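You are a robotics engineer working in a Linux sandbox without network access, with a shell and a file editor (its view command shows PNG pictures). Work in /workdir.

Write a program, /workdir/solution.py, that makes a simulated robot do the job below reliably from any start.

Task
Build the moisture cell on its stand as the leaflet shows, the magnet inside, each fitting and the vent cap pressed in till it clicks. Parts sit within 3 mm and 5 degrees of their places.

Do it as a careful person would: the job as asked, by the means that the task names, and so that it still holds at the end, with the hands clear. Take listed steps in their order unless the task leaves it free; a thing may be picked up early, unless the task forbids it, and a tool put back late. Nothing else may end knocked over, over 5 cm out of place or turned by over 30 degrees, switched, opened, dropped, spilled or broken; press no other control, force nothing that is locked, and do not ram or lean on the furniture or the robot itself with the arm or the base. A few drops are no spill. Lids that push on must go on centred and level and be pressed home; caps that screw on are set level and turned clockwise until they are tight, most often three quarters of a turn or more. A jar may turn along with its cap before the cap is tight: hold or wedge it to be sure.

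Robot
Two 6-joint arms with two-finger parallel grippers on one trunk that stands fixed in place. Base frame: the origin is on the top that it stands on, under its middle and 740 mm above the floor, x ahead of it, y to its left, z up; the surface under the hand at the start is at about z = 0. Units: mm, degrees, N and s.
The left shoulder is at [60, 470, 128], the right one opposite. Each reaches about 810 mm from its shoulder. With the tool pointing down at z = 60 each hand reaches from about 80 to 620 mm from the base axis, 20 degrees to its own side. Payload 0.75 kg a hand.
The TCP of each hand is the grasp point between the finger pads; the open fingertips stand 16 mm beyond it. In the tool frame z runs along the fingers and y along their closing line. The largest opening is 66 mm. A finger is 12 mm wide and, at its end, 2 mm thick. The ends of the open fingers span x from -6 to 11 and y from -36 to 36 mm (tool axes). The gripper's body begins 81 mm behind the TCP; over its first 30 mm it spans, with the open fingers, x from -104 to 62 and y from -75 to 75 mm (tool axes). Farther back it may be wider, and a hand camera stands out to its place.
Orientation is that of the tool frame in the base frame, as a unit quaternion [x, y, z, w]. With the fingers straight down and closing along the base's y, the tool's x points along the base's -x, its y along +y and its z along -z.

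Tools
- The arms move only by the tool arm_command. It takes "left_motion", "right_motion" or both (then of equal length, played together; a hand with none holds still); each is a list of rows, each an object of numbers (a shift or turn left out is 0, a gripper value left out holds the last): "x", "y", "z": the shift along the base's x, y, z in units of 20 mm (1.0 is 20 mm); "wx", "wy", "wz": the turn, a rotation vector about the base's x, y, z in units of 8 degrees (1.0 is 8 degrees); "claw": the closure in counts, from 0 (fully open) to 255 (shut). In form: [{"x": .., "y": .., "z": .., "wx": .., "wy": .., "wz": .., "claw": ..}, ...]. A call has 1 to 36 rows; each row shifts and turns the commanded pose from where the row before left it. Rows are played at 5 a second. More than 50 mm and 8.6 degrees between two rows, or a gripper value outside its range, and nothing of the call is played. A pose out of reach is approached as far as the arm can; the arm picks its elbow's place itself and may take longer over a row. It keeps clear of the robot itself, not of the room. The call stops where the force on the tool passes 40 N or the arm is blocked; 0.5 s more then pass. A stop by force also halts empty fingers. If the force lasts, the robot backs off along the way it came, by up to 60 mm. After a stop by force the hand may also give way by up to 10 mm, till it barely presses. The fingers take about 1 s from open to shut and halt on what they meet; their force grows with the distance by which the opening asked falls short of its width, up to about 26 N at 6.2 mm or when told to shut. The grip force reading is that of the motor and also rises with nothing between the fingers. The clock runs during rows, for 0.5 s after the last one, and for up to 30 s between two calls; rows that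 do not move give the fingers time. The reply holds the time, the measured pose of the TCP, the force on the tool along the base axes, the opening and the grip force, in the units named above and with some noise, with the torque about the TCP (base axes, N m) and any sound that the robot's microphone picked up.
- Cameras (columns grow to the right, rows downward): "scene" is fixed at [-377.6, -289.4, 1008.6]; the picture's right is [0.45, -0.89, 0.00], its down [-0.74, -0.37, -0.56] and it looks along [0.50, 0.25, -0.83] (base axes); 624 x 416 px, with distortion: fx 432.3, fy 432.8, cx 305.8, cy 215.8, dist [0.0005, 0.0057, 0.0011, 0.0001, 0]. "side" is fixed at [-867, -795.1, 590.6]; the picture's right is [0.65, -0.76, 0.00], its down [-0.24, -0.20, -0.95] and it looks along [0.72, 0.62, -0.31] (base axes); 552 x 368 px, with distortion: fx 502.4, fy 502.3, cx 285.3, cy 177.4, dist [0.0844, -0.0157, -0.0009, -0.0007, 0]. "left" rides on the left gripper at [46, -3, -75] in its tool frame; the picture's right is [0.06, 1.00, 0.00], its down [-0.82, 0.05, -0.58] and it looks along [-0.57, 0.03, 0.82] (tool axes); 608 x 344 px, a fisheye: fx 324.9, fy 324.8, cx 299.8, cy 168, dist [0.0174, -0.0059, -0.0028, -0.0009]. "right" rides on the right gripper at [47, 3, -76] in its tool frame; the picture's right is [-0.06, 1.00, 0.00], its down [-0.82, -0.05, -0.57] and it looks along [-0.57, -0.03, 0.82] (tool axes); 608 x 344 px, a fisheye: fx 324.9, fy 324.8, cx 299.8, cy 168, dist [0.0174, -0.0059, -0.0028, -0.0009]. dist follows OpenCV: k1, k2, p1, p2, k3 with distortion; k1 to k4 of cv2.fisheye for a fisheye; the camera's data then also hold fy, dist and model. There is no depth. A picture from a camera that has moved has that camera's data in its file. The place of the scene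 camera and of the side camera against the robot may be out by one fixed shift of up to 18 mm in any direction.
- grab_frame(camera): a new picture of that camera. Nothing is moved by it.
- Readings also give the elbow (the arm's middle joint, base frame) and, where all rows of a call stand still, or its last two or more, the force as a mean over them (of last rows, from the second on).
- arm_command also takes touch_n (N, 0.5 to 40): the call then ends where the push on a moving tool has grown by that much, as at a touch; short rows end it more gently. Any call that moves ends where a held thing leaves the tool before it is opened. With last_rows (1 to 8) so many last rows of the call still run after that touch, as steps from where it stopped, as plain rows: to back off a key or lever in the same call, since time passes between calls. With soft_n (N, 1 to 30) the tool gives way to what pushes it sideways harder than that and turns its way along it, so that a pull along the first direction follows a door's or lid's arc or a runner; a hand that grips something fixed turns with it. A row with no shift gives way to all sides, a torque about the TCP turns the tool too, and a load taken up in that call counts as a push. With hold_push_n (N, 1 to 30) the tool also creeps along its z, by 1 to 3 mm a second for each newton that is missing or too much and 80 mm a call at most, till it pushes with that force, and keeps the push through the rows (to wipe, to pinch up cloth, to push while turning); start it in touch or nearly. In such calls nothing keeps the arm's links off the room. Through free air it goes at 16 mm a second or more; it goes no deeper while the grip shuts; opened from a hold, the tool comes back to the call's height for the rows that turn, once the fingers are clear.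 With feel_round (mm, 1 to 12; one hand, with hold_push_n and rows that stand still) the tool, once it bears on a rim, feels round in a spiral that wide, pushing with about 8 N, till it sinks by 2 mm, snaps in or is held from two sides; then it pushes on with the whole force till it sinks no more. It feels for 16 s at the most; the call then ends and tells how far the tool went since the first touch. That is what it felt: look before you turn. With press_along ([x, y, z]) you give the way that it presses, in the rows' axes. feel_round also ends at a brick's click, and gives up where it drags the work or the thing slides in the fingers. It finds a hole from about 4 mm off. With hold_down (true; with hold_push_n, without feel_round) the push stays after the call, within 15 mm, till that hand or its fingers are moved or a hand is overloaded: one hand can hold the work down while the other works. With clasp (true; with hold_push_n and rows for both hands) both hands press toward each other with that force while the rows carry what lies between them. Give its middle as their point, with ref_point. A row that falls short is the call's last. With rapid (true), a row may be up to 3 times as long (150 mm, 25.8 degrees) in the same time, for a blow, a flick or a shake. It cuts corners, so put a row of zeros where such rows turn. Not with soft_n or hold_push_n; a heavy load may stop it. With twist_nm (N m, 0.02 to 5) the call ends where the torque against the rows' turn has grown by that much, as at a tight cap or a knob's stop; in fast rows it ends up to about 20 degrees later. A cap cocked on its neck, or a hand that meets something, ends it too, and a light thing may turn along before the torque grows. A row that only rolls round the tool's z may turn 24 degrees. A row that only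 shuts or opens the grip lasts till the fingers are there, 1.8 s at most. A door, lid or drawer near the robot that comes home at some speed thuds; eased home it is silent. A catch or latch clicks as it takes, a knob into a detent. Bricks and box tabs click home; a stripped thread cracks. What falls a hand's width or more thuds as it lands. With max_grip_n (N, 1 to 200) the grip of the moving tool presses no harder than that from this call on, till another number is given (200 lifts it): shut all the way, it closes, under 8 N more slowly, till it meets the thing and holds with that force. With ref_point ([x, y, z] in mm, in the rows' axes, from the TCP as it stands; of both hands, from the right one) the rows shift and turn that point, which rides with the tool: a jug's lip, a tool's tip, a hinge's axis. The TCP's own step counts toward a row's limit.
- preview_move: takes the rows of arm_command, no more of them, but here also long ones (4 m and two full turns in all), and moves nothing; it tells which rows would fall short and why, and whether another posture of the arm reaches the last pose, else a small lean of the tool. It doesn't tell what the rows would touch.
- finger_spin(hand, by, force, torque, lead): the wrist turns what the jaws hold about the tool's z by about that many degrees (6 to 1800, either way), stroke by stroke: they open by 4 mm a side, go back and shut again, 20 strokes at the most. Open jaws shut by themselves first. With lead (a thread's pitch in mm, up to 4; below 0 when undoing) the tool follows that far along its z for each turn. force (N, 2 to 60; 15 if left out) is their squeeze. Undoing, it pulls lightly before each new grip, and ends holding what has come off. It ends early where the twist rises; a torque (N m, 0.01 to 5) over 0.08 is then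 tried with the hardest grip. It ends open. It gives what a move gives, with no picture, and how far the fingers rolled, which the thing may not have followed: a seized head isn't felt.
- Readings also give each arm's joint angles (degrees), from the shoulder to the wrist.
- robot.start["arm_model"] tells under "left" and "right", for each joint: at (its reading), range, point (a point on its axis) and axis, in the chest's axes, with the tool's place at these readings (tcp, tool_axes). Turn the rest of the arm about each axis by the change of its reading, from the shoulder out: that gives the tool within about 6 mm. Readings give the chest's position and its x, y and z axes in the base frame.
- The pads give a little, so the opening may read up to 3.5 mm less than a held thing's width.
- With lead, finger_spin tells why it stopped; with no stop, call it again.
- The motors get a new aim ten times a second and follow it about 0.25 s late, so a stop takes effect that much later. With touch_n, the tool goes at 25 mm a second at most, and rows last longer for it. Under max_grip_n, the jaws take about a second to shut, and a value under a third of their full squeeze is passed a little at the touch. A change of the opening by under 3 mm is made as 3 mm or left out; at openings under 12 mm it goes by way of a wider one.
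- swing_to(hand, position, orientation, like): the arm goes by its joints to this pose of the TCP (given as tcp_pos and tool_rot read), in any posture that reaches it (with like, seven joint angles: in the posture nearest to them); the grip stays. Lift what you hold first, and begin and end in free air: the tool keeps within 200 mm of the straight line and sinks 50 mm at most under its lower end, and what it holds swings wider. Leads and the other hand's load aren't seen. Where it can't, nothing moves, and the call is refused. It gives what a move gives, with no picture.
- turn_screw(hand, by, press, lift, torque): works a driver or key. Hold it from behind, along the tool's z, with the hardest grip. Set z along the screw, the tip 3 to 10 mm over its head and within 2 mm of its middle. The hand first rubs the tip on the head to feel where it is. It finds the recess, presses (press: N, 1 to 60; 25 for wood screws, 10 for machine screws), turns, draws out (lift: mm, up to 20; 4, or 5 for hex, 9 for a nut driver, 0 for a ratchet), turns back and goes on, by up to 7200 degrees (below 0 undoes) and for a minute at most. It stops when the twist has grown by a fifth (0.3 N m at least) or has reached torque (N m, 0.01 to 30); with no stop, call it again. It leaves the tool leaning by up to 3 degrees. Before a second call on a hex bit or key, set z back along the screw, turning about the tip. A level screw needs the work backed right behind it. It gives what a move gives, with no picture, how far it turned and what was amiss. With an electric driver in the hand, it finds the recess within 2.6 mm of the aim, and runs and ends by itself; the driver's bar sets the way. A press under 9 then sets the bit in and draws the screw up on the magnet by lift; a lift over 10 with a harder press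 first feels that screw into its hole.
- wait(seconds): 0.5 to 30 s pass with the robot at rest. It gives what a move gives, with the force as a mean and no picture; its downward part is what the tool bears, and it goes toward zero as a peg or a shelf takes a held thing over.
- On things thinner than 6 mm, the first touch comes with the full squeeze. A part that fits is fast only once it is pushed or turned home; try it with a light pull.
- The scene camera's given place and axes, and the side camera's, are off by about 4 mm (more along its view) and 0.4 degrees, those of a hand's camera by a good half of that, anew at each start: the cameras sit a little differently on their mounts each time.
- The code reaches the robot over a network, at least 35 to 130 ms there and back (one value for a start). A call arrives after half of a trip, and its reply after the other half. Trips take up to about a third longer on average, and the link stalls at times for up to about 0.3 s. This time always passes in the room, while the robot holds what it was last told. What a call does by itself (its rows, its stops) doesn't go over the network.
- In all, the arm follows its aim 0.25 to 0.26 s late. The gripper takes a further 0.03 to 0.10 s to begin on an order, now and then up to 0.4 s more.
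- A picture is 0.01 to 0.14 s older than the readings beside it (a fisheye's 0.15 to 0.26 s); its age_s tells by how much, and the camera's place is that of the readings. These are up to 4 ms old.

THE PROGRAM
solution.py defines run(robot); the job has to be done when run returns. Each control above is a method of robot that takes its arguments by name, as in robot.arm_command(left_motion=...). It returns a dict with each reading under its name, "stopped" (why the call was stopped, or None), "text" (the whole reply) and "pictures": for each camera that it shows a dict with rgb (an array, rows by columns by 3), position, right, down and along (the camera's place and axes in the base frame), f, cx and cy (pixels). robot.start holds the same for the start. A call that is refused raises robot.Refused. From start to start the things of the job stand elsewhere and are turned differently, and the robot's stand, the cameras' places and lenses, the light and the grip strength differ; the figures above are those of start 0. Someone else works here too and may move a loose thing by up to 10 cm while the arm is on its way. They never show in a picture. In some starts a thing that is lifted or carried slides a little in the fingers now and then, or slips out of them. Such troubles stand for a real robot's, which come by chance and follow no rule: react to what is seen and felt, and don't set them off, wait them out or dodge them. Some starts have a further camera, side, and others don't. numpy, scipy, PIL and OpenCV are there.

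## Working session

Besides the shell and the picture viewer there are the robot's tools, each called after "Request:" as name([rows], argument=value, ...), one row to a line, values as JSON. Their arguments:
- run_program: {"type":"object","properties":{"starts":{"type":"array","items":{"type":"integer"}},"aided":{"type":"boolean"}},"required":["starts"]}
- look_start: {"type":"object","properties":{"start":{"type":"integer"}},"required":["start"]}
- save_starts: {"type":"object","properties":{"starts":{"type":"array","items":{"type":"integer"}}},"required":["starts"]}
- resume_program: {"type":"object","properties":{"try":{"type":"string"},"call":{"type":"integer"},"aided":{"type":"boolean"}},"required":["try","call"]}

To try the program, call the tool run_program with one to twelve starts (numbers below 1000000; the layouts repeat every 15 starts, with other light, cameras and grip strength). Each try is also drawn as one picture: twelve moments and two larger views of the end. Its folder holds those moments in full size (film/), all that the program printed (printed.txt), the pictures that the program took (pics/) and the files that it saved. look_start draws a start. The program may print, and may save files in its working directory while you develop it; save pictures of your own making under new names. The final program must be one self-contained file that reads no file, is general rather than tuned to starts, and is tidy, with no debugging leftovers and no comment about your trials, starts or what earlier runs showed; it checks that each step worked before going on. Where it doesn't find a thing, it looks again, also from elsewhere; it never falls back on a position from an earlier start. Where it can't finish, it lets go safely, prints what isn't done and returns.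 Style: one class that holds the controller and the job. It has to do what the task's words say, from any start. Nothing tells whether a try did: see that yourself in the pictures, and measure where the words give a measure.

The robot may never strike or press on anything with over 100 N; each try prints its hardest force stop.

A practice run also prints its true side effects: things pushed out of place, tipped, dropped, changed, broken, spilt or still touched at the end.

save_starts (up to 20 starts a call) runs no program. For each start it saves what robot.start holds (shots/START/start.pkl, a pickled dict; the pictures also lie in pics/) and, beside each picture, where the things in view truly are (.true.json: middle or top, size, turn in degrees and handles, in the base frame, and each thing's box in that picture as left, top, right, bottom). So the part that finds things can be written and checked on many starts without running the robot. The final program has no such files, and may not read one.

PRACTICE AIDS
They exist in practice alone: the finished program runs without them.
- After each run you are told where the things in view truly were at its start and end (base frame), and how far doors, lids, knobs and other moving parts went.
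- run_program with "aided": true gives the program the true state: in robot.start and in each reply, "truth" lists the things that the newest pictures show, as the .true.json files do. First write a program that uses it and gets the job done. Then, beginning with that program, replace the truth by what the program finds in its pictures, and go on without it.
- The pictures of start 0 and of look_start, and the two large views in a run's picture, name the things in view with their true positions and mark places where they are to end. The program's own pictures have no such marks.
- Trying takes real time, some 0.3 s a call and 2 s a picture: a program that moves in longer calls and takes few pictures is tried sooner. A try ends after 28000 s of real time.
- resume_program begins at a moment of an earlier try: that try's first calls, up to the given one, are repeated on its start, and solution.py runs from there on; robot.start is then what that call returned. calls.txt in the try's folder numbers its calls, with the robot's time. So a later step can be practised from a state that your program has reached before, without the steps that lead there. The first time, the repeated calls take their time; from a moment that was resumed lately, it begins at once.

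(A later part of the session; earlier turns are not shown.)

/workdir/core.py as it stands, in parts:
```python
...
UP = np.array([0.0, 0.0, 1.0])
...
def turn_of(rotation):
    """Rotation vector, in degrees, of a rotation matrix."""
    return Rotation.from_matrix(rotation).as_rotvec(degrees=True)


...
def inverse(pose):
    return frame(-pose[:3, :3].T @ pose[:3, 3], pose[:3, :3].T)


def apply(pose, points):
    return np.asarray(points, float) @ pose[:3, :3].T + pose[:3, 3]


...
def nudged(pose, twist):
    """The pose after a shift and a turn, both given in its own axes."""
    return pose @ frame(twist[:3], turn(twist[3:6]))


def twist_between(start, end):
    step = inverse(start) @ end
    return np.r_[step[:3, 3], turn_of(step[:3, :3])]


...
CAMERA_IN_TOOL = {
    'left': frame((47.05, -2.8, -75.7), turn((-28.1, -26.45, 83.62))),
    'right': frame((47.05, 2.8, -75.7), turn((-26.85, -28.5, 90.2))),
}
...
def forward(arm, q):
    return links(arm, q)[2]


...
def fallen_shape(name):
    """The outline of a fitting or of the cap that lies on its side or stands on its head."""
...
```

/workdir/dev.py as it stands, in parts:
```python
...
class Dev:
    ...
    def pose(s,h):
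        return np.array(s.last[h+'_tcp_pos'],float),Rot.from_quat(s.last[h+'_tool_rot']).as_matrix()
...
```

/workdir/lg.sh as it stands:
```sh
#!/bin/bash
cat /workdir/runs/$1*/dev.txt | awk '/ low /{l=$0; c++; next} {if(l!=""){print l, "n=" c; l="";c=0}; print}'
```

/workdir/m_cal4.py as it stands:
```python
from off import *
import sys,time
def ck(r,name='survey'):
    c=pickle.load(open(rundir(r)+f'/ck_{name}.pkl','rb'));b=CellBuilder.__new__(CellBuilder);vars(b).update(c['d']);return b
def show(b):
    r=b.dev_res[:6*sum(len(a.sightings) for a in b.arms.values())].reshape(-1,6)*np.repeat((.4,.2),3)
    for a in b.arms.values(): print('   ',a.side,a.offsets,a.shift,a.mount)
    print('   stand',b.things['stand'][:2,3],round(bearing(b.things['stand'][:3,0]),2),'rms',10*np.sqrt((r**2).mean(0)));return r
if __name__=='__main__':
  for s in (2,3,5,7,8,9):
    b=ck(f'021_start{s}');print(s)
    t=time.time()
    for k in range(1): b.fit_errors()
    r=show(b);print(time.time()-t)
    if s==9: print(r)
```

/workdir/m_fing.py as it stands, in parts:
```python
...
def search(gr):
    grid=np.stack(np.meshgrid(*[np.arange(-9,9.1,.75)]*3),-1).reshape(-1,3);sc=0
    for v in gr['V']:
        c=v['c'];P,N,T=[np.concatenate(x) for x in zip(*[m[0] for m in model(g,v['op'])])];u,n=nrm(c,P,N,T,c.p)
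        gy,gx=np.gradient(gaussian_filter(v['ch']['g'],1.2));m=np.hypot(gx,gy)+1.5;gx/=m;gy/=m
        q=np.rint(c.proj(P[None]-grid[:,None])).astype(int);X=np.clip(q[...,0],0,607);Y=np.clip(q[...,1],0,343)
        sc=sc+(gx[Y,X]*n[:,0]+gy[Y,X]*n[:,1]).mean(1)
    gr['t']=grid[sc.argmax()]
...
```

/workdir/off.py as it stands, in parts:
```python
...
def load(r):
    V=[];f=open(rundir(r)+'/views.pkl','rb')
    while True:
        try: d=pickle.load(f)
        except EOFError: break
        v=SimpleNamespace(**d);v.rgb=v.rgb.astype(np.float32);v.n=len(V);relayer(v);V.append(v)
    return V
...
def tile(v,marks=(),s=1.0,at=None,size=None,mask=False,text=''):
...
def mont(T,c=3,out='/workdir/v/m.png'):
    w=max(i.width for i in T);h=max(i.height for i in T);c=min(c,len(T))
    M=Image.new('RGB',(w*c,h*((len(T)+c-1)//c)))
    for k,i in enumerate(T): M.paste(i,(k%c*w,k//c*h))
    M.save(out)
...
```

View /workdir/v/m.png

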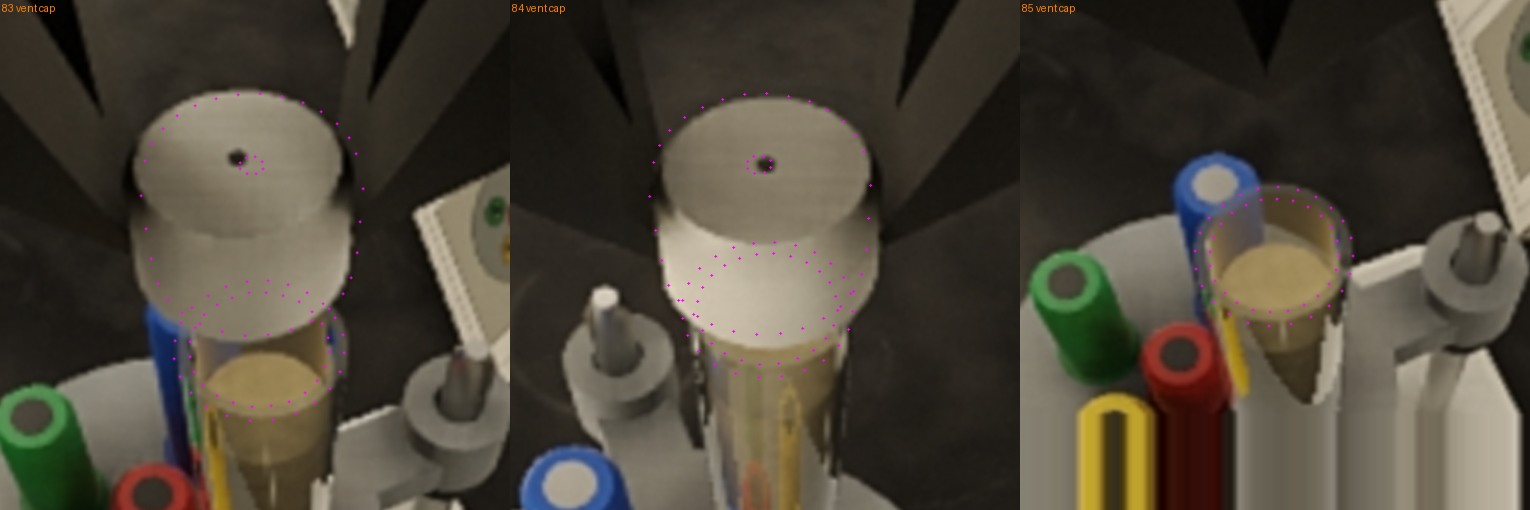

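```bash
cd /workdir; cat > /tmp/d.py <<'E'
from off import *
import re
from m_cal4 import ck
for r in ('032_start48','032_start52','032_start50'):
    V=load(r);b=ck(r,'lid');o=[]
    for v in V:
        if v.load:
            a=b.arms[v.side];t=twist_between(v.tool,v.pose@inverse(nudged(CAMERA_IN_TOOL[v.side],a.mount)))
            o.append((v.n,v.load[:4],t[:3].round(1).tolist()))
    print(r,o)
for run in sorted(glob.glob('runs/02[346]*')+glob.glob('runs/032*')):
    txt=open(run+'/dev.txt').read()
    if 'checkpoint drying tube' not in txt: continue
    s=txt.split('checkpoint drying tube')[1]
    if 'placing' not in s and 'cell' not in s: continue
    s=s[s.index('  cell'):] if '  cell' in s else ''
    tb=re.findall(r'vent cap true-believed \[(.*?)\]',txt)
    pre=s.split('\npress')[0];lows=re.findall(r'low \[(.*?)\] \[(.*?)\]',pre)
    push=re.findall(r'push \d+ \[(.*?)\]',s);pl=re.findall(r'low \[(.*?)\]',s.split('\npress')[1]) if '\npress' in s else []
    print(run[5:],'tb',tb[:1],'last',lows[-1] if lows else None,'blocked',re.findall(r'BLOCKED ([\d.]+)',pre),'snap' in pre,'presslow',pl[-1:],[p.split()[-1] for p in push])
E
PYTHONPATH=.:$PYTHONPATH python3 /tmp/d.py
```

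```text
032_start48 [(30, 'vess', [-0.1, 0.3, -0.2]), (35, 'magn', [-1.6, 1.5, 0.1]), (40, 'lid', [0.3, 0.3, 0.1]), (41, 'lid', [0.1, 0.0, -0.2]), (46, 'sept', [-1.2, 1.6, 0.1]), (60, 'dosi', [-3.2, 1.1, 0.8]), (61, 'dosi', [-3.2, 0.9, 0.7]), (66, 'drai', [-1.4, 1.2, -0.2]), (67, 'drai', [-1.3, 1.2, -0.0]), (72, 'plat', [-0.9, 0.7, 0.0]), (73, 'plat', [-0.8, 0.5, -0.3]), (78, 'dryi', [-2.5, 1.5, 0.2]), (83, 'vent', [-1.9, 1.3, -0.4]), (84, 'vent', [-1.0, -0.8, -0.1])]
032_start52 [(30, 'vess', [0.3, -0.4, 0.6]), (35, 'magn', [-0.0, 0.3, 0.4]), (39, 'magn', [-0.2, 0.6, -0.0]), (43, 'magn', [-0.4, 0.5, 0.0]), (51, 'lid', [0.0, -0.5, 0.3]), (52, 'lid', [0.3, -0.7, 0.4]), (57, 'sept', [0.1, -0.2, 0.1]), (62, 'dosi', [-0.3, -0.0, 0.0]), (63, 'dosi', [-0.5, 0.1, 0.2]), (68, 'drai', [0.1, 0.3, 0.2]), (69, 'drai', [0.0, 0.6, 0.3]), (74, 'plat', [-0.5, -0.2, 0.1]), (75, 'plat', [-0.4, -0.1, 0.3]), (80, 'dryi', [-0.5, 0.4, 0.1]), (81, 'dryi', [-0.4, 0.5, 0.2]), (82, 'dryi', [-0.1, 0.3, 0.1]), (83, 'dryi', [0.0, 0.4, 0.1]), (84, 'dryi', [-0.3, 0.2, 0.0]), (85, 'dryi', [-0.0, 0.2, 0.3]), (90, 'vent', [-0.2, 0.8, 0.4])]
032_start50 [(30, 'vess', [-0.4, 0.1, 0.3]), (36, 'magn', [0.3, 0.1, -0.1]), (41, 'lid', [0.1, -0.1, 0.0]), (42, 'lid', [0.0, 0.1, 0.5]), (47, 'sept', [0.1, 0.0, 0.4]), (52, 'dosi', [-0.2, -0.4, 0.2]), (53, 'dosi', [-0.3, 0.1, 0.3]), (58, 'drai', [-0.4, -0.0, -0.1]), (59, 'drai', [-0.5, 0.3, 0.1]), (64, 'plat', [0.5, -0.3, -0.1]), (65, 'plat', [0.2, -0.0, 0.1]), (70, 'dryi', [-0.5, 0.1, -0.2]), (75, 'vent', [-0.4, -0.1, 0.1])]
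023_start0 tb [' 2.6 -0.9  0.3'] last ('  5.1  -4.7 -10.7', ' 0.6  8.6  3.6') blocked [] False presslow [' 0.7 -1.5 52.0'] ['260.7', '259.6']
023_start10 tb [' 4.1  3.2 -0.6'] last (' 3.5  1.4 -2.1', ' 2.0 -5.9  2.8') blocked [] False presslow ['  1.4   1.9  55.4'] ['261.1', '260.4']
023_start12 tb [' 1.3  0.5 -0.9'] last ('-4.2 -2.5 -0.8', ' 2.1  9.0  3.9') blocked [] False presslow [' 9.6 -5.6 56.8'] ['261.3', '260.2']
023_start14 tb [' 0.8  0.7 -0.6'] last (' 1.5  2.4  4.8', ' 0.8 -3.9  2.0') blocked [] False presslow ['-1.0  1.5 52.5'] ['260.9', '260.0']
023_start4 tb ['-3.6  0.3 -0.1'] last (' 5.7 -0.8  4.0', '-0.8  1.6  2.1') blocked [] False presslow ['-0.5 -4.8 46.8'] ['260.6', '259.6']
024_start16 tb [' 8.7  2.9 -1.6'] last ('-1.6 -0.7 -4.7', ' 1.2  7.2  2.6') blocked [] False presslow ['-0.9 -6.2 54.0'] ['261.5', '261.0', '260.2']
024_start18 tb [' 2.0  0.5 -1.0'] last (' 2.6  4.9  1.8', ' 2.4  6.6  2.3') blocked [] False presslow ['  3.5   3.2  51.3'] ['260.7', '260.1']
024_start20 tb [' 0.4  2.2 -0.1'] last ('-5.8  1.4 -5.5', ' 1.6  8.9  3.4') blocked [] False presslow [' -7.2 -11.8  56.2'] ['261.4', '260.2']
024_start23 tb ['-0.4 -3.4  2.9'] last ('-4.6  1.5 18.0', ' 3.4 -5.9  7.1') blocked [] False presslow ['  4.0  10.0  54.4'] ['261.1', '260.2']
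024_start24 tb [' 2.8  2.3  1.1'] last (' 0.3 -3.8  2.4', ' 3.1  9.8  3.7') blocked [] False presslow [' 0.5 -2.6 60.2'] ['261.5', '260.4']
024_start26 tb ['-5.2  0.6 -2.5'] last (' 5.2  1.4 -5.7', ' 1.7  3.2  4.9') blocked ['6.17'] False presslow [' 5.0 -1.3 57.1'] ['261.9', '261.9', '261.0']
024_start28 tb [' 2.7  2.1  0.7'] last (' 2.6 -3.7 27.0', ' 2.2  4.7  6.2') blocked ['3.31', '3.22', '3.22', '3.21', '3.36', '3.22', '3.51', '2.88', '2.95'] False presslow ['   5.3    2.6  117.0'] ['267.7', '267.5', '267.1', '266.9', '267.4', '267.7', '267.7', '267.8', '267.7', '268.1', '268.0', '267.9', '267.7', '267.6', '268.2']
026_start31 tb [' 9.2  2.7  0.3'] last (' 2.8  4.6  4.6', ' 2.2  8.0  4.3') blocked ['4.33'] False presslow [' 3.8 -7.8 49.0'] ['260.7', '259.8']
026_start32 tb [' 4.5  0.1  0.2'] last ('  5.7   2.5 -10.5', ' 2.2  7.2  3.0') blocked [] False presslow ['-0.5 -3.1 46.8'] ['260.6', '259.8']
026_start33 tb [' 2.2  0.2  0.4'] last (' 4.8  2.0 -2.0', ' 1.2  6.4  3.2') blocked [] False presslow [' 2.3 -5.3 49.6'] ['260.9', '260.6', '259.8']
026_start35 tb ['-0.4  2.8 -0.4'] last (' 0.7 -1.5  2.1', ' 2.4  9.4  3.8') blocked [] False presslow ['-1.1  2.7 56.5'] ['261.8', '261.5', '260.5']
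026_start36 tb [' 1.6  2.8 -0.7'] last ('-3.0  2.8 -4.5', ' 2.1  6.3  3.5') blocked [] False presslow [' 2.9 -6.2 54.1'] ['261.1', '261.0', '260.2']
026_start40 tb [' 4.9 -0.9  1.2'] last ('-10.4  19.4 -25.7', ' 0.6  0.4  2.9') blocked ['4.25'] False presslow ['-5.0  2.5 63.4'] ['261.4', '260.6']
026_start41 tb ['-5.4  1.5 -1.6'] last ('-5.7  4.0 -6.4', ' 2.2  3.3  3.3') blocked ['5.7', '5.51', '5.65', '5.78', '5.79'] False presslow ['  0.9   0.1  53.8'] ['261.3', '261.2', '260.3']
026_start42 tb [' 2.6 -2.4  0.7'] last ('-1.6  0.5 -9.3', ' 2.3  9.8  3.1') blocked [] False presslow [' 3.3 -5.7 59.4'] ['261.5', '261.2', '260.1']
026_start43 tb [' 2.1  0.5  0.7'] last (' 3.3  2.6 -6.8', ' 0.0  2.3  2.3') blocked [] False presslow [' 1.2 -0.6 41.7'] ['260.8', '260.3', '259.7']
032_start17 tb [' 4.5 -0.1  0.1'] last (' -4.1  -0.6 -21.9', ' 1.8  7.1  3.0') blocked [] False presslow ['-3.2 -2.8 63.1'] ['260.8', '260.1']
032_start28 tb [' 2.4  1.8 -0.8'] last (' 1.9 -1.9 -4.3', '-0.3  3.1  2.5') blocked [] False presslow ['-4.8 -4.9 58.3'] ['260.7', '260.0']
032_start39 tb [' 4.1  3.1  0.2'] last (' -0.2  -2.1 -19.0', '  2.9  10.6   4.1') blocked [] False presslow ['-8.1  1.0 71.3'] ['260.7', '260.2']
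032_start44 tb ['-0.3  1.3 -0.5'] last ('-8.1 -1.8 -8.8', ' 0.4 -2.0  2.6') blocked [] False presslow ['  2.4   4.9  63.8'] ['260.9', '260.6', '259.9']
032_start45 tb [' 2.9 -0.5  0.1'] last (' -1.1   1.5 -12.4', ' 1.1  7.2  3.4') blocked [] False presslow ['  2.6   1.1  59.0'] ['260.5', '260.3', '259.7']
032_start46 tb [' 9.3  2.7 -0.9'] last (' 5.9  3.7 -4.7', ' 1.1  5.6  2.3') blocked [] False presslow [' 3.6 -0.0 62.9'] ['260.8', '259.8']
032_start47 tb [' 4.7 -0.8 -0.4'] last ('-2.6 -5.6  0.4', ' 0.1  5.5  1.4') blocked [] False presslow ['-0.2 -2.6 58.6'] ['260.9', '260.0']
032_start48 tb [' 1.6 -2.4  1.4'] last (' 1.5 -5.2 25.7', ' 1.4  8.7  8.6') blocked ['5.34'] False presslow [' -0.9  -0.5 -10.5'] []
032_start49 tb ['-1.9  3.1 -1.4'] last (' 6.7 -4.3  5.5', ' 0.2  0.2  2.0') blocked ['7.98'] False presslow ['-1.5 -2.4 56.3'] ['260.7', '259.4']
032_start50 tb [' 1.1  2.7 -0.1'] last ('-0.1  2.2  4.7', ' 1.6  7.8  4.0') blocked [] False presslow [' 4.1 -3.2 64.5'] ['261.5', '260.8', '260.0']
032_start51 tb [' 1.7  1.4  1.2'] last ('-3.5 -5.0  3.9', ' 2.9  6.8  2.5') blocked [] False presslow [' 3.2 -0.7 60.7'] ['261.2', '260.1']
032_start52 tb ['-2.2  0.3 -3.0'] last (' 1.5  0.3  4.9', ' 2.2  5.1  2.7') blocked [] False presslow ['-1.5 -0.7 67.2'] ['261.6', '260.6']
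```

```bash
cd /workdir; cat > /tmp/d.py <<'E'
from off import *
import re
from m_cal4 import ck
for r in sorted(glob.glob('runs/032*')+glob.glob('runs/026*')):
    r=r[5:]
    try: V=load(r);b=ck(r,'survey')
    except Exception as e: print(r,e);continue
    for side,a in b.arms.items():
        D=np.array([np.r_[v.reported[:3,3]-(forward(a,v.joints)@CAMERA_IN_TOOL[side])[:3,3],turn_of(v.reported[:3,:3]@(forward(a,v.joints)@CAMERA_IN_TOOL[side])[:3,:3].T)*10] for v in V if v.side==side])
        print(r,side[0],len(D),'eye_shift',a.eye_shift,'mean',D.mean(0),'sd',D.std(0),'mount',a.mount[:3])
E
PYTHONPATH=.:$PYTHONPATH python3 /tmp/d.py
```

```text
026_start31 l 25 eye_shift [-0.2 -0.3  0.8] mean [ 0.1  0.1  0.2  0.1  0.0 -0.5] sd [ 0.1  0.2  0.2  0.5  0.4  0.5] mount [ 2.1 -0.6  0.1]
026_start31 r 52 eye_shift [-2.0 -0.1 -0.7] mean [ 0.8 -0.3 -0.2  0.2 -0.2 -0.6] sd [ 0.3  0.3  0.2  0.4  0.5  0.5] mount [-0.6  4.0 -0.2]
026_start32 l 31 eye_shift [-0.1  0.1  0.8] mean [ 0.2  0.0  0.0 -0.5 -0.1 -0.1] sd [ 0.2  0.2  0.1  0.4  0.5  0.5] mount [ 2.1  0.8 -1.9]
026_start32 r 50 eye_shift [ 1.2  0.2 -0.2] mean [-0.2 -0.2 -0.1 -0.4 -0.3 -0.1] sd [ 0.2  0.2  0.1  0.5  0.6  0.5] mount [ 0.1 -0.0  1.0]
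026_start33 l 25 eye_shift [-0.3 -0.5  0.9] mean [ 0.2  0.2  0.2  0.0  1.1 -0.2] sd [ 0.2  0.1  0.1  0.4  0.5  0.4] mount [-0.3  0.7 -1.6]
026_start33 r 52 eye_shift [-1.2 -0.5 -0.2] mean [ 0.1 -0.2 -0.1  0.0  1.1 -0.2] sd [ 0.2  0.2  0.1  0.5  0.5  0.5] mount [-1.7  1.2 -1.1]
026_start35 l 36 eye_shift [ 0.4 -0.2  1.2] mean [-0.2 -0.1  0.1  0.2 -0.4  0.2] sd [ 0.2  0.1  0.2  0.4  0.4  0.4] mount [ 1.4 -0.8  2.8]
026_start35 r 43 eye_shift [ 0.2 -1.6 -0.6] mean [-0.0  0.0  0.2  0.3 -0.3  0.1] sd [ 0.2  0.2  0.1  0.5  0.6  0.5] mount [ 1.8 -0.6 -5.0]
026_start36 l 25 eye_shift [-0.1 -0.3  1.2] mean [ 0.0 -0.0  0.1 -0.3  0.2  0.6] sd [ 0.2  0.2  0.1  0.4  0.4  0.4] mount [ 2.2  0.8 -0.8]
026_start36 r 58 eye_shift [-1.2 -1.0 -0.3] mean [-0.1  0.1 -0.1 -0.2  0.0  0.6] sd [ 0.2  0.2  0.1  0.4  0.4  0.5] mount [ 0.2  2.3 -2.9]
026_start39 l 115 eye_shift [ 0.2  0.1  1.4] mean [-0.3  0.1 -0.0  0.3  0.4  0.3] sd [ 0.2  0.2  0.2  0.5  0.5  0.4] mount [ 1.1  1.0 -2.0]
026_start39 r 73 eye_shift [ 0.1  1.8 -0.3] mean [-0.0 -0.1 -0.2  0.5  0.1  0.4] sd [ 0.2  0.2  0.2  0.4  0.5  0.5] mount [ 0.4  0.7 -2.9]
026_start40 l 37 eye_shift [ 0.1 -0.6  1.6] mean [-0.4  0.4 -0.4  0.4 -0.6 -1.1] sd [ 0.2  0.2  0.2  0.5  0.4  0.5] mount [ 0.7  2.3  4.4]
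026_start40 r 41 eye_shift [-1.4 -0.1 -0.6] mean [-0.1 -0.2  0.2  0.4 -0.7 -1.0] sd [ 0.2  0.2  0.2  0.4  0.6  0.5] mount [-3.1 -0.7 -4.3]
026_start41 l 26 eye_shift [-0.1  0.2  1.1] mean [-0.3 -0.2 -0.0 -0.4  0.1 -0.1] sd [ 0.2  0.1  0.2  0.4  0.4  0.5] mount [ 0.2  1.4 -1.9]
026_start41 r 58 eye_shift [-1.1  0.7 -0.1] mean [ 0.1  0.1 -0.3 -0.1 -0.1 -0.2] sd [ 0.2  0.2  0.2  0.5  0.5  0.5] mount [ 3.1 -1.8 -1.0]
026_start42 l 30 eye_shift [ 0.2 -0.3  1.5] mean [-0.2  0.0 -0.2  0.6  0.8  0.1] sd [ 0.2  0.1  0.2  0.5  0.4  0.5] mount [-0.4  0.7 -2.0]
026_start42 r 48 eye_shift [-0.4 -1.4 -0.5] mean [-0.3 -0.0  0.1  0.6  0.4 -0.1] sd [ 0.1  0.2  0.2  0.5  0.4  0.4] mount [-0.7 -1.9 -3.9]
026_start43 l 25 eye_shift [-0.0  0.5  1.1] mean [-0.0 -0.2  0.1  0.7 -0.2 -0.8] sd [ 0.2  0.1  0.1  0.3  0.4  0.5] mount [ 1.2  2.4  0.3]
026_start43 r 60 eye_shift [ 0.7  1.5 -0.3] mean [-0.2 -0.2 -0.1  0.8 -0.3 -1.1] sd [ 0.2  0.2  0.2  0.4  0.5  0.5] mount [-1.9  3.6 -2.4]
032_start17 l 26 eye_shift [ 0.1  0.3  1.0] mean [ 0.0 -0.1  0.1  0.3  0.0  0.2] sd [ 0.2  0.2  0.2  0.6  0.5  0.5] mount [-1.4 -0.4 -0.9]
032_start17 r 53 eye_shift [ 1.4  0.0 -0.3] mean [-0.0  0.0 -0.0  0.2  0.1  0.1] sd [ 0.2  0.2  0.2  0.5  0.5  0.5] mount [-2.1  3.3  2.3]
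032_start28 l 26 eye_shift [ 0.4  0.2  0.9] mean [-0.3 -0.4 -0.0  0.8  0.0  0.2] sd [ 0.1  0.2  0.2  0.4  0.5  0.3] mount [ 3.2 -2.1 -3.9]
032_start28 r 55 eye_shift [-0.2 -1.1 -0.3] mean [-0.1  0.0  0.0  1.0 -0.3  0.0] sd [ 0.2  0.2  0.2  0.4  0.4  0.5] mount [ 0.8  1.2  1.1]
032_start39 l 32 eye_shift [ 0.2  0.1  1.4] mean [-0.3  0.1 -0.0  0.5  0.2  0.3] sd [ 0.2  0.2  0.2  0.5  0.3  0.5] mount [ 1.1  1.1 -2.0]
032_start39 r 45 eye_shift [ 0.1  1.8 -0.3] mean [-0.0 -0.1 -0.1  0.4  0.1  0.2] sd [ 0.2  0.2  0.2  0.5  0.4  0.5] mount [ 0.4  0.6 -2.9]
032_start44 l 38 eye_shift [-0.1 -0.0  0.8] mean [-0.1  0.1  0.1 -0.5 -0.7 -0.3] sd [ 0.2  0.2  0.2  0.5  0.6  0.5] mount [ 1.3  2.4 -3.4]
032_start44 r 39 eye_shift [-0.5  1.1 -0.4] mean [ 0.1 -0.1  0.1 -0.3 -0.7 -0.4] sd [ 0.1  0.2  0.2  0.5  0.5  0.5] mount [-0.5  3.3  1.3]
032_start45 l 26 eye_shift [ 0.1 -0.2  1.5] mean [-0.0 -0.0 -0.2 -0.3 -0.4  0.2] sd [ 0.1  0.2  0.1  0.4  0.5  0.5] mount [ 0.9  2.5 -2.3]
032_start45 r 50 eye_shift [-0.6 -1.5 -0.5] mean [ 0.0  0.0  0.0  0.0 -0.5  0.1] sd [ 0.2  0.2  0.2  0.5  0.5  0.5] mount [ 0.8  1.3  1.3]
032_start46 l 25 eye_shift [-0.0 -0.4  1.3] mean [-0.1  0.1  0.0 -1.2 -0.1  0.1] sd [ 0.2  0.2  0.2  0.4  0.5  0.4] mount [-0.3 -1.0 -2.1]
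032_start46 r 51 eye_shift [-1.1 -0.7 -0.4] mean [-0.2 -0.1 -0.0 -1.2 -0.4 -0.0] sd [ 0.2  0.2  0.2  0.4  0.5  0.4] mount [-2.1  1.4  0.8]
032_start47 l 26 eye_shift [ 0.0 -0.4  1.0] mean [-0.0  0.1  0.3  0.2 -0.4  0.2] sd [ 0.2  0.1  0.1  0.6  0.3  0.6] mount [-0.5 -1.1  2.1]
032_start47 r 50 eye_shift [-1.1 -1.4 -0.4] mean [ 0.2  0.0 -0.0  0.4 -0.7  0.1] sd [ 0.2  0.2  0.2  0.7  0.5  0.4] mount [-1.2  1.1 -0.3]
032_start48 l 72 eye_shift [-0.0 -0.4  1.1] mean [-0.1  0.1  0.0 -0.3 -0.5 -0.1] sd [ 0.2  0.2  0.1  0.5  0.4  0.4] mount [ 0.5 -0.5  2.6]
032_start48 r 94 eye_shift [ 0.5 -0.6 -2.6] mean [-1.3  1.0 -0.1 -0.1 -0.9 -0.1] sd [ 0.9  0.9  0.4  0.4  0.5  0.5] mount [ -1.8   1.1 -10.8]
032_start49 l 22 eye_shift [ 0.0 -0.6  1.3] mean [-0.2  0.3 -0.0 -0.3  0.7 -0.3] sd [ 0.2  0.2  0.2  0.5  0.6  0.4] mount [ 1.7  2.7 -0.9]
032_start49 r 59 eye_shift [-1.3 -0.7 -0.4] mean [-0.2 -0.0 -0.0 -0.1  0.4 -0.4] sd [ 0.2  0.2  0.1  0.5  0.5  0.5] mount [ 0.1  1.1 -4.3]
032_start50 l 33 eye_shift [ 0.2 -0.1  1.4] mean [ 0.1  0.1 -0.1  0.4 -0.2 -0.0] sd [ 0.2  0.2  0.1  0.4  0.6  0.4] mount [-0.9  2.0  4.0]
032_start50 r 44 eye_shift [ 1.1 -1.4 -0.5] mean [ 0.1  0.4  0.1  0.4 -0.4 -0.0] sd [ 0.2  0.1  0.1  0.5  0.5  0.5] mount [-2.6  2.7 -6.5]
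032_start51 l 30 eye_shift [ 0.2 -0.3  1.2] mean [ 0.1  0.2 -0.0 -0.4 -0.3  0.3] sd [ 0.2  0.2  0.1  0.4  0.4  0.5] mount [ 1.4 -0.6 -6.6]
032_start51 r 53 eye_shift [ 0.9 -1.1 -0.1] mean [ 0.1  0.0 -0.3 -0.3 -0.5  0.4] sd [ 0.2  0.2  0.2  0.5  0.4  0.5] mount [ 0.1  0.7  2.4]
032_start52 l 40 eye_shift [ 0.1 -0.0  1.1] mean [-0.2  0.1 -0.2  0.0  1.0  0.0] sd [ 0.2  0.2  0.2  0.6  0.4  0.5] mount [-2.1  2.9 -0.4]
032_start52 r 52 eye_shift [-0.2  0.7 -0.2] mean [-0.2  0.3 -0.1  0.2  0.9 -0.1] sd [ 0.2  0.2  0.1  0.5  0.5  0.5] mount [-1.3  1.7 -2.6]
```

```bash
cd /workdir; cat > /tmp/d.py <<'E'
from off import *
import re
from m_cal4 import ck
for r in ['032_start48','032_start50','026_start31','032_start51','032_start47']:
    V=load(r);b=ck(r,'survey')
    for side,a in b.arms.items():
        W=[v for v in V if v.side==side]
        A=np.vstack([np.c_[forward(a,v.joints)[:3,:3],np.eye(3)] for v in W])
        y=np.concatenate([v.reported[:3,3]+a.eye_shift-(forward(a,v.joints)@CAMERA_IN_TOOL[side])[:3,3] for v in W])
        x=np.linalg.lstsq(A,y,rcond=None)[0]
        print(r,side[0],'tool',x[:3],'base',x[3:],'res',(A@x-y).std().round(2),'focal',W[0].focal,W[0].middle,'mount',a.mount,'fing',a.fingertips)
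E
PYTHONPATH=.:$PYTHONPATH python3 /tmp/d.py; grep "^cal" runs/032_start48/dev.txt
```

```text
032_start48 l tool [-0.1 -0.1  0.1] base [-0.0 -0.2  1.2] res 0.15 focal [ 324.9  324.8] [ 299.8  168.0] mount [ 0.5 -0.5  2.6  0.3 -0.1 -0.1] fing [ -0.3 -13.5  99.3]
032_start48 r tool [-1.7 -0.0  2.4] base [-1.1 -0.6 -0.3] res 0.17 focal [ 324.9  324.8] [ 299.8  168.0] mount [ -1.8   1.1 -10.8   0.1   0.1   0.1] fing [  1.6 -14.7 111.1]
032_start50 l tool [-0.0 -0.1 -0.1] base [ 0.3 -0.0  1.1] res 0.15 focal [ 324.9  324.8] [ 299.8  168.0] mount [-0.9  2.0  4.0  0.0  0.0  0.0] fing [  1.0 -16.3  98.0]
032_start50 r tool [-0.1  0.0 -0.0] base [ 1.2 -1.0 -0.5] res 0.14 focal [ 324.9  324.8] [ 299.8  168.0] mount [-2.6  2.7 -6.5  0.1  0.3  0.2] fing [  1.9 -16.6 108.6]
026_start31 l tool [ 0.0  0.0 -0.2] base [-0.2 -0.2  0.8] res 0.15 focal [ 324.9  324.8] [ 299.8  168.0] mount [ 2.1 -0.6  0.1 -0.3 -0.2 -0.2] fing [ -1.6 -14.4 102.0]
026_start31 r tool [ 0.7  0.1  0.7] base [-1.1  0.0 -0.2] res 0.17 focal [ 324.9  324.8] [ 299.8  168.0] mount [-0.6  4.0 -0.2 -0.2  0.1  0.1] fing [  0.4 -18.3 102.1]
032_start51 l tool [-0.0 -0.1 -0.2] base [ 0.3 -0.1  1.0] res 0.15 focal [ 324.9  324.8] [ 299.8  168.0] mount [ 1.4 -0.6 -6.6  0.1 -0.0 -0.0] fing [ -1.4 -13.5 108.6]
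032_start51 r tool [-0.1 -0.0 -0.1] base [ 1.0 -1.2 -0.5] res 0.17 focal [ 324.9  324.8] [ 299.8  168.0] mount [ 0.1  0.7  2.4 -0.1  0.1  0.1] fing [ -0.3 -14.8  99.1]
032_start47 l tool [-0.0 -0.0 -0.0] base [ 0.0 -0.3  1.2] res 0.16 focal [ 324.9  324.8] [ 299.8  168.0] mount [-0.5 -1.1  2.1  0.2  0.3  0.2] fing [  0.0 -13.0  99.6]
032_start47 r tool [-0.0  0.0 -0.2] base [-0.8 -1.4 -0.6] res 0.18 focal [ 324.9  324.8] [ 299.8  168.0] mount [-1.2  1.1 -0.3 -0.1 -0.1  0.0] fing [  1.3 -15.3 102.1]
cal left 9 9 q [-0.0 -0.1  0.1 -2.7  1.4 -1.6] sh [-0.0  0.0  0.2] mt [ 0.5 -0.5  2.6  0.3 -0.1 -0.1] rms [ 3.0  1.2  1.9  1.4  1.1  1.0] stand [143.1  -4.4] -0.69 fing [ 1.0  0.2 -0.2] 0.88 real 45.98
cal right 9 9 q [ 0.7 -0.3  0.3 -0.1 -1.9  0.5] sh [-0.4 -2.9 -0.2] mt [ -1.8   1.1 -10.8   0.1   0.1   0.1] rms [ 2.7  3.0  4.6  1.6  1.8  1.1] stand [ 152.5    0.1] 0.39 fing [ 1.8  0.0 -3.0] 0.88 real 103.27
```

```bash
cd /workdir; cat > m_ins.py <<'E'
import glob,re,sys,collections
N=['vessel','magnet','lid','septum stopper','dosing tip','drain tip','platinum electrode','drying tube','vent cap']
D=collections.defaultdict(list)
for run in sorted(sum([glob.glob(f'runs/{r}*') for r in sys.argv[1:]],[])):
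    parts=re.split(r'== checkpoint [^\n]*\n',open(run+'/dev.txt').read())[1:]
    for n,s in zip(N,parts):
        if 'placing' not in s: continue
        s=s[s.rindex('placing'):];pre=re.split(r'\npress|  sits|magnet inside',s)[0]
        lows=re.findall(r'low \[(.*?)\] \[(.*?)\]',pre);bl=re.findall(r'BLOCKED ([\d.]+)',pre);tl=re.findall(n+r' true-believed .*?tilt (\d+)',pre)
        D[n].append(f"{run.split('start')[1]}:{float(lows[-1][0].split()[2])/10:.1f}"+(f"t{tl[0]}" if tl and int(tl[0])>1 else '')+(f"B{[round(float(b),1) for b in bl]}" if bl else '')+('c' if 'snap' in pre else '')+(f"P{s.count(chr(10)+'press')}" if s.count('\npress')>1 else ''))
for n in N: print(n,' '.join(D[n]),'\n')
E
python3 m_ins.py 026 032; cat > /tmp/d.py <<'E'
from off import *
T=[]
for r in ('032_start52','032_start50','032_start48','032_start45'):
    V=load(r)
    v=[v for v in V if v.load=='drying tube'][0];P=v.tool@v.grasp
    T.append(tile(v,[(fallen_shape('drying tube'),P),(tube_shape,P)],s=2.2,at=apply(P,UP*45),size=200))
mont(T,4)
E
PYTHONPATH=.:$PYTHONPATH python3 /tmp/d.py
```

```text
vessel 31:-1.1 32:0.9 33:-0.3 35:0.5 36:0.5t2 39:-0.8t9B[19.6] 40:-0.7 41:0.6 42:-0.3 43:-0.3t2 17:0.2t2 28:-0.2t2 39:-0.6 44:-0.5t2 45:0.0 46:-1.1t2 47:-0.1t2 48:0.1 49:0.4 50:1.2 51:-0.4t2 52:-0.4 

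magnet 31:-0.4 32:-0.3 33:-0.0 35:0.6 36:-0.1t2 40:-3.8 41:-0.7 42:-3.0 43:-0.7t179 17:-2.5t5 28:-0.8t180 39:-0.1 44:-2.2t3 45:0.6 46:-0.1 47:-2.5 48:-4.4 49:-1.6 50:-2.2 51:-1.7 52:-2.0 

lid 31:1.4 32:0.4 33:0.7 35:0.9 36:0.5 40:0.4t2 41:1.2 42:0.4 43:1.3 17:0.0 28:0.8 39:0.6 44:0.7 45:2.3 46:0.8 47:0.8 48:0.4 49:0.2 50:1.2t2 51:1.7 52:0.3 

septum stopper 31:-0.5 32:-0.6 33:0.0 35:-0.2 36:0.3 40:0.1 41:0.4 42:-2.9 43:0.5 17:-0.2 28:0.4 39:-1.3 44:0.2 45:0.4 46:0.2 47:-0.7 48:-0.9t2 49:-1.1 50:-0.6 51:-0.6 52:-0.4 

dosing tip 31:-1.7 32:-0.3 33:-0.9B[13.4] 35:0.5 36:-2.0 40:-2.4 41:0.5 42:0.5B[7.0, 7.6] 43:-0.1 17:-0.2 28:-1.7 39:0.2 44:-1.7B[9.2] 45:0.2 46:-0.2 47:0.4 48:-0.4 49:0.5 50:0.6 51:0.1 52:0.1 

drain tip 31:-0.6 32:0.2 33:-0.7 35:-0.0t2 36:0.6 40:-0.1B[5.4] 41:0.1 42:0.2 43:-0.4 17:0.2 28:-2.8 39:-2.0 44:-1.9 45:-1.6 46:-1.0 47:0.1 48:0.4 49:-0.5 50:-1.9 51:0.4 52:0.1 

platinum electrode 31:-0.4 32:-0.6 33:-0.1 35:-0.3 36:-1.0 40:0.2 41:-2.2 42:-0.3 43:0.4B[7.3] 17:0.1 28:0.2 39:-0.1 44:-1.5 45:0.3 46:0.2 47:-0.8 48:-1.2 49:-0.3 50:0.4 51:0.4 52:-0.1 

drying tube 31:0.2 32:0.2t2 33:-0.2 35:-1.1 36:-1.1 40:0.2 41:-0.4 42:0.5 43:-0.7t3B[6.5, 6.4, 6.7, 6.6] 17:-0.5 28:0.3t2B[9.4] 39:-2.4B[8.3] 44:-2.8 45:-0.6 46:0.4 47:-0.2 48:-0.3 49:0.6B[11.1, 10.8, 10.9, 10.9] 50:-0.5 51:0.2 52:0.2t4B[9.5, 9.5, 9.3, 9.5, 9.1] 

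vent cap 31:0.5B[4.3] 32:-1.1 33:-0.2 35:0.2 36:-0.5 40:-2.6B[4.2] 41:-0.6B[5.7, 5.5, 5.7, 5.8, 5.8] 42:-0.9 43:-0.7 17:-2.2 28:-0.4 39:-1.9 44:-0.9 45:-1.2 46:-0.5 47:0.0 48:2.6B[5.3] 49:0.6B[8.0] 50:0.5 51:0.4 52:0.5 
```

View /workdir/v/m.png

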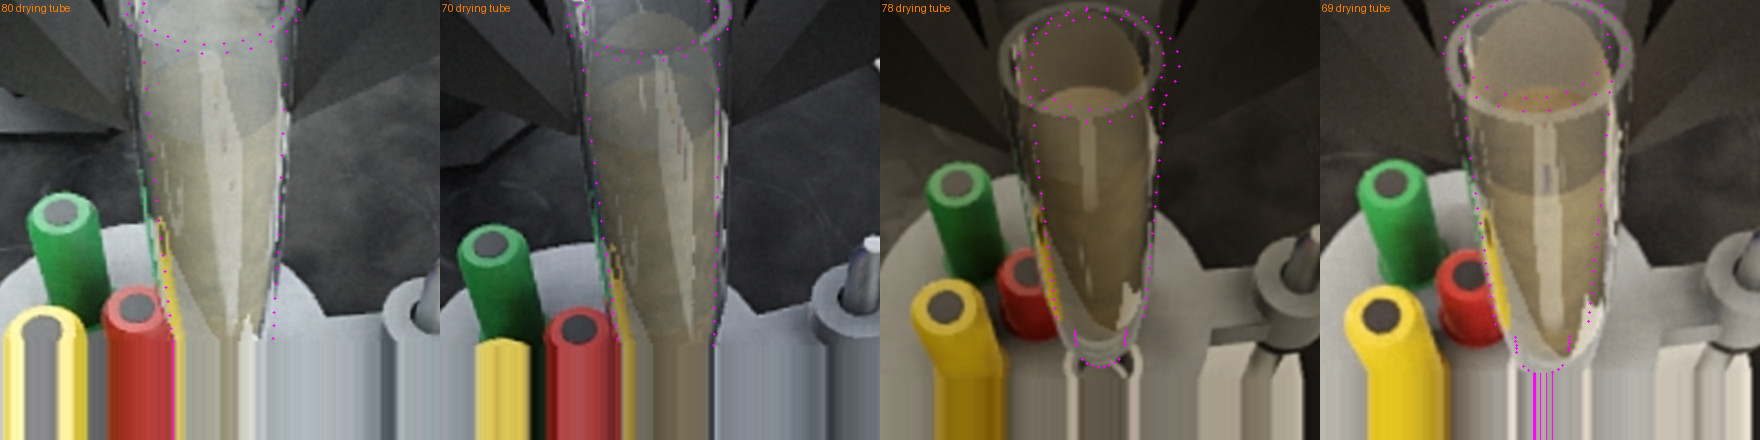

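```bash
cd /workdir; cat > /tmp/d.py <<'E'
import glob,re,numpy as np
R=[]
for run in sorted(glob.glob('runs/026*')+glob.glob('runs/032*')):
    seq=[]
    for l in open(run+'/dev.txt'):
        m=re.search(r'low \[(.*?)\] \[(.*?)\]',l)
        if m: seq.append((float(m[1].split()[2])/10,float(m[2].split()[2])))
        elif seq and 'call' not in l and ' T ' not in l:
            f=np.array(seq);rise=f[:,1]-f[0,1]
            if rise.max()>7: R.append((run[5:],l.strip()[:24],[(round(h,1),round(r)) for h,r in zip(f[:,0].tolist(),rise.tolist())][-5:]))
            seq=[]
for r in R: print(*r)
E
python3 /tmp/d.py
```

```text
026_start31 push 12 [145.8  -2.5 180 [(5.9, 0), (5.0, 9), (5.1, 11), (5.1, 11)]
026_start31 push 12 [163.1 -20.9 245 [(8.1, 3), (5.2, 2), (5.0, 1), (4.9, 6), (4.8, 7)]
026_start33 grip miss [-0.3 -0.2 -0. [(1.9, 0), (0.6, 5), (0.6, 10), (0.6, 13), (0.6, 17)]
026_start33 push 12 [151.8  -1.2 180 [(5.4, 0), (5.0, 6), (5.0, 7), (5.0, 9)]
026_start35 sits vessel [-0.3 -0.2   [(6.8, 4), (4.7, 4), (2.3, 4), (1.5, 6), (0.5, 13)]
026_start35 sits lid [-1.2  0.1  1.1 [(1.7, 5), (1.5, 6), (1.2, 8), (1.2, 10), (0.9, 11)]
026_start35 push 12 [ 156.3   99.1   [(6.7, 0), (5.0, 0), (4.8, 6), (4.8, 9), (4.8, 11)]
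026_start35 push 12 [ 173.6  115.3   [(6.1, 0), (4.8, 6), (4.7, 9), (4.6, 10), (4.5, 12)]
026_start36 push 12 [136.8 -20.6 195 [(7.8, 0), (5.1, 4), (5.0, 8), (5.0, 4), (5.0, 7)]
026_start36 push 12 [169.3 -20.6 245 [(6.4, 1), (5.2, 4), (5.1, 5), (5.0, 6), (4.9, 7)]
026_start39 BLOCKED 19.64 [(20.9, 0), (20.1, 0), (20.0, 6), (19.6, 9), (19.6, 10)]
026_start40 push 12 [ 149.5   98.6   [(8.1, 0), (6.4, 1), (6.0, 4), (6.0, 8), (5.8, 10)]
026_start40 push 12 [ 166.1  115.2   [(6.2, 0), (6.2, 2), (5.9, 7), (5.9, 8)]
026_start40 press left [-77.0  11.2  [(4.1, 1), (3.9, 5), (4.0, 6), (3.9, 8), (-2.6, 0)]
026_start41 BLOCKED 5.51 [(6.2, 1), (5.6, 5), (5.7, 6), (5.6, 5), (5.5, 8)]
026_start41 BLOCKED 5.65 [(5.9, 0), (5.8, 5), (5.6, 5), (5.7, 5), (5.7, 8)]
026_start42 push 12 [ 170.3  118.9   [(7.7, 0), (5.6, 6), (5.5, 8), (5.7, 10), (5.5, 10)]
026_start42 push 12 [ 167.0   83.9   [(10.0, 8), (6.1, 7), (5.7, 8), (5.6, 8), (5.5, 9)]
026_start43 grip miss [ 0.6  0.2  1. [(9.6, 0), (6.5, 0), (4.7, -1), (1.8, -2), (-1.3, 8)]
026_start43 sight magnet [ 0.6 -0.7  [(4.0, 0), (1.9, 1), (0.7, 7), (0.7, 14), (0.6, 20)]
026_start43 BLOCKED 6.38 [(6.4, 5), (6.4, 3), (6.4, 7), (6.4, 8), (6.4, 10)]
032_start17 rebase 118 right [-1.8 - [(2.5, 0), (2.2, 11), (1.8, 21), (0.6, 24), (0.1, 26)]
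032_start28 sight magnet [ 0.6  1.1  [(6.8, -1), (4.2, -1), (1.2, 0), (0.8, 8), (0.5, 11)]
032_start39 push 12 [ 167.7  116.0   [(9.0, 1), (6.3, 2), (6.3, 4), (6.3, 5), (6.2, 7)]
032_start44 sits lid [-1.4 -0.5  0.8 [(1.7, 3), (1.5, 7), (1.4, 9), (1.0, 11), (0.7, 12)]
032_start46 sits lid [-0.0 -0.4  0.7 [(1.3, 7), (1.1, 7), (1.1, 9), (1.0, 9), (0.8, 11)]
032_start47 grip miss [-0.5  0.2 -0. [(6.6, 0), (5.1, 2), (1.9, 1), (0.7, 11), (0.4, 15)]
032_start48 sits lid [-0.6 -0.3  0.4 [(2.7, -1), (1.2, 0), (0.9, 5), (0.7, 5), (0.4, 8)]
032_start49 push 12 [ 157.6 -101.3   [(7.0, 0), (6.2, 2), (6.1, 6), (6.0, 9)]
032_start49 push 12 [140.5 -86.2 194 [(6.5, 0), (5.8, 7), (5.8, 8), (5.7, 9)]
032_start49 push 12 [ 140.7 -119.8   [(8.2, 0), (6.2, 2), (6.2, 5), (6.2, 8), (6.2, 10)]
032_start49 push 12 [171.9 -85.2 213 [(6.6, 0), (6.0, 4), (6.0, 6), (6.0, 8)]
032_start49 BLOCKED 10.85 start 12.0 [(8.6, 0), (7.8, 2), (7.8, 5), (7.8, 6), (7.8, 8)]
032_start49 BLOCKED 10.87 start 12.0 [(8.7, 2), (7.8, 2), (7.8, 7), (7.8, 6), (7.9, 8)]
032_start49 BLOCKED 10.88 start 12.0 [(7.9, 3), (7.9, 7), (7.8, 9), (7.9, 9), (7.9, 7)]
032_start49 push 12 [ 173.8 -118.2   [(6.8, 1), (5.5, 3), (5.4, 6), (5.4, 8), (5.4, 8)]
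032_start50 sits vessel [-0.3 -0.2   [(2.9, 0), (1.4, 2), (0.8, 9), (0.7, 10), (1.2, 12)]
032_start50 sits lid [-1.3  0.1  1.1 [(1.5, -3), (1.4, -1), (1.4, 2), (1.3, 6), (1.2, 8)]
032_start50 push 12 [ 172.0  116.8   [(7.8, 0), (6.1, 1), (6.0, 3), (6.1, 5), (6.1, 7)]
032_start51 sits lid [-1.0 -0.5  1.7 [(2.6, 1), (1.9, 4), (2.0, 8), (1.8, 9), (1.7, 7)]
032_start52 sight magnet [-1.7  1.3  [(4.2, 0), (2.1, 0), (0.7, 11), (0.7, 28), (0.6, 31)]
032_start52 sight magnet [-0.1  0.4  [(3.9, 0), (1.0, 2), (0.9, 9), (0.8, 17), (0.7, 20)]
032_start52 push 12 [ 156.3  101.6   [(8.1, 0), (6.3, 6), (6.3, 8), (6.3, 10), (6.2, 12)]
032_start52 push 12 [ 171.7  117.1   [(8.3, 0), (6.2, 1), (6.0, 6), (5.9, 9), (5.9, 11)]
```

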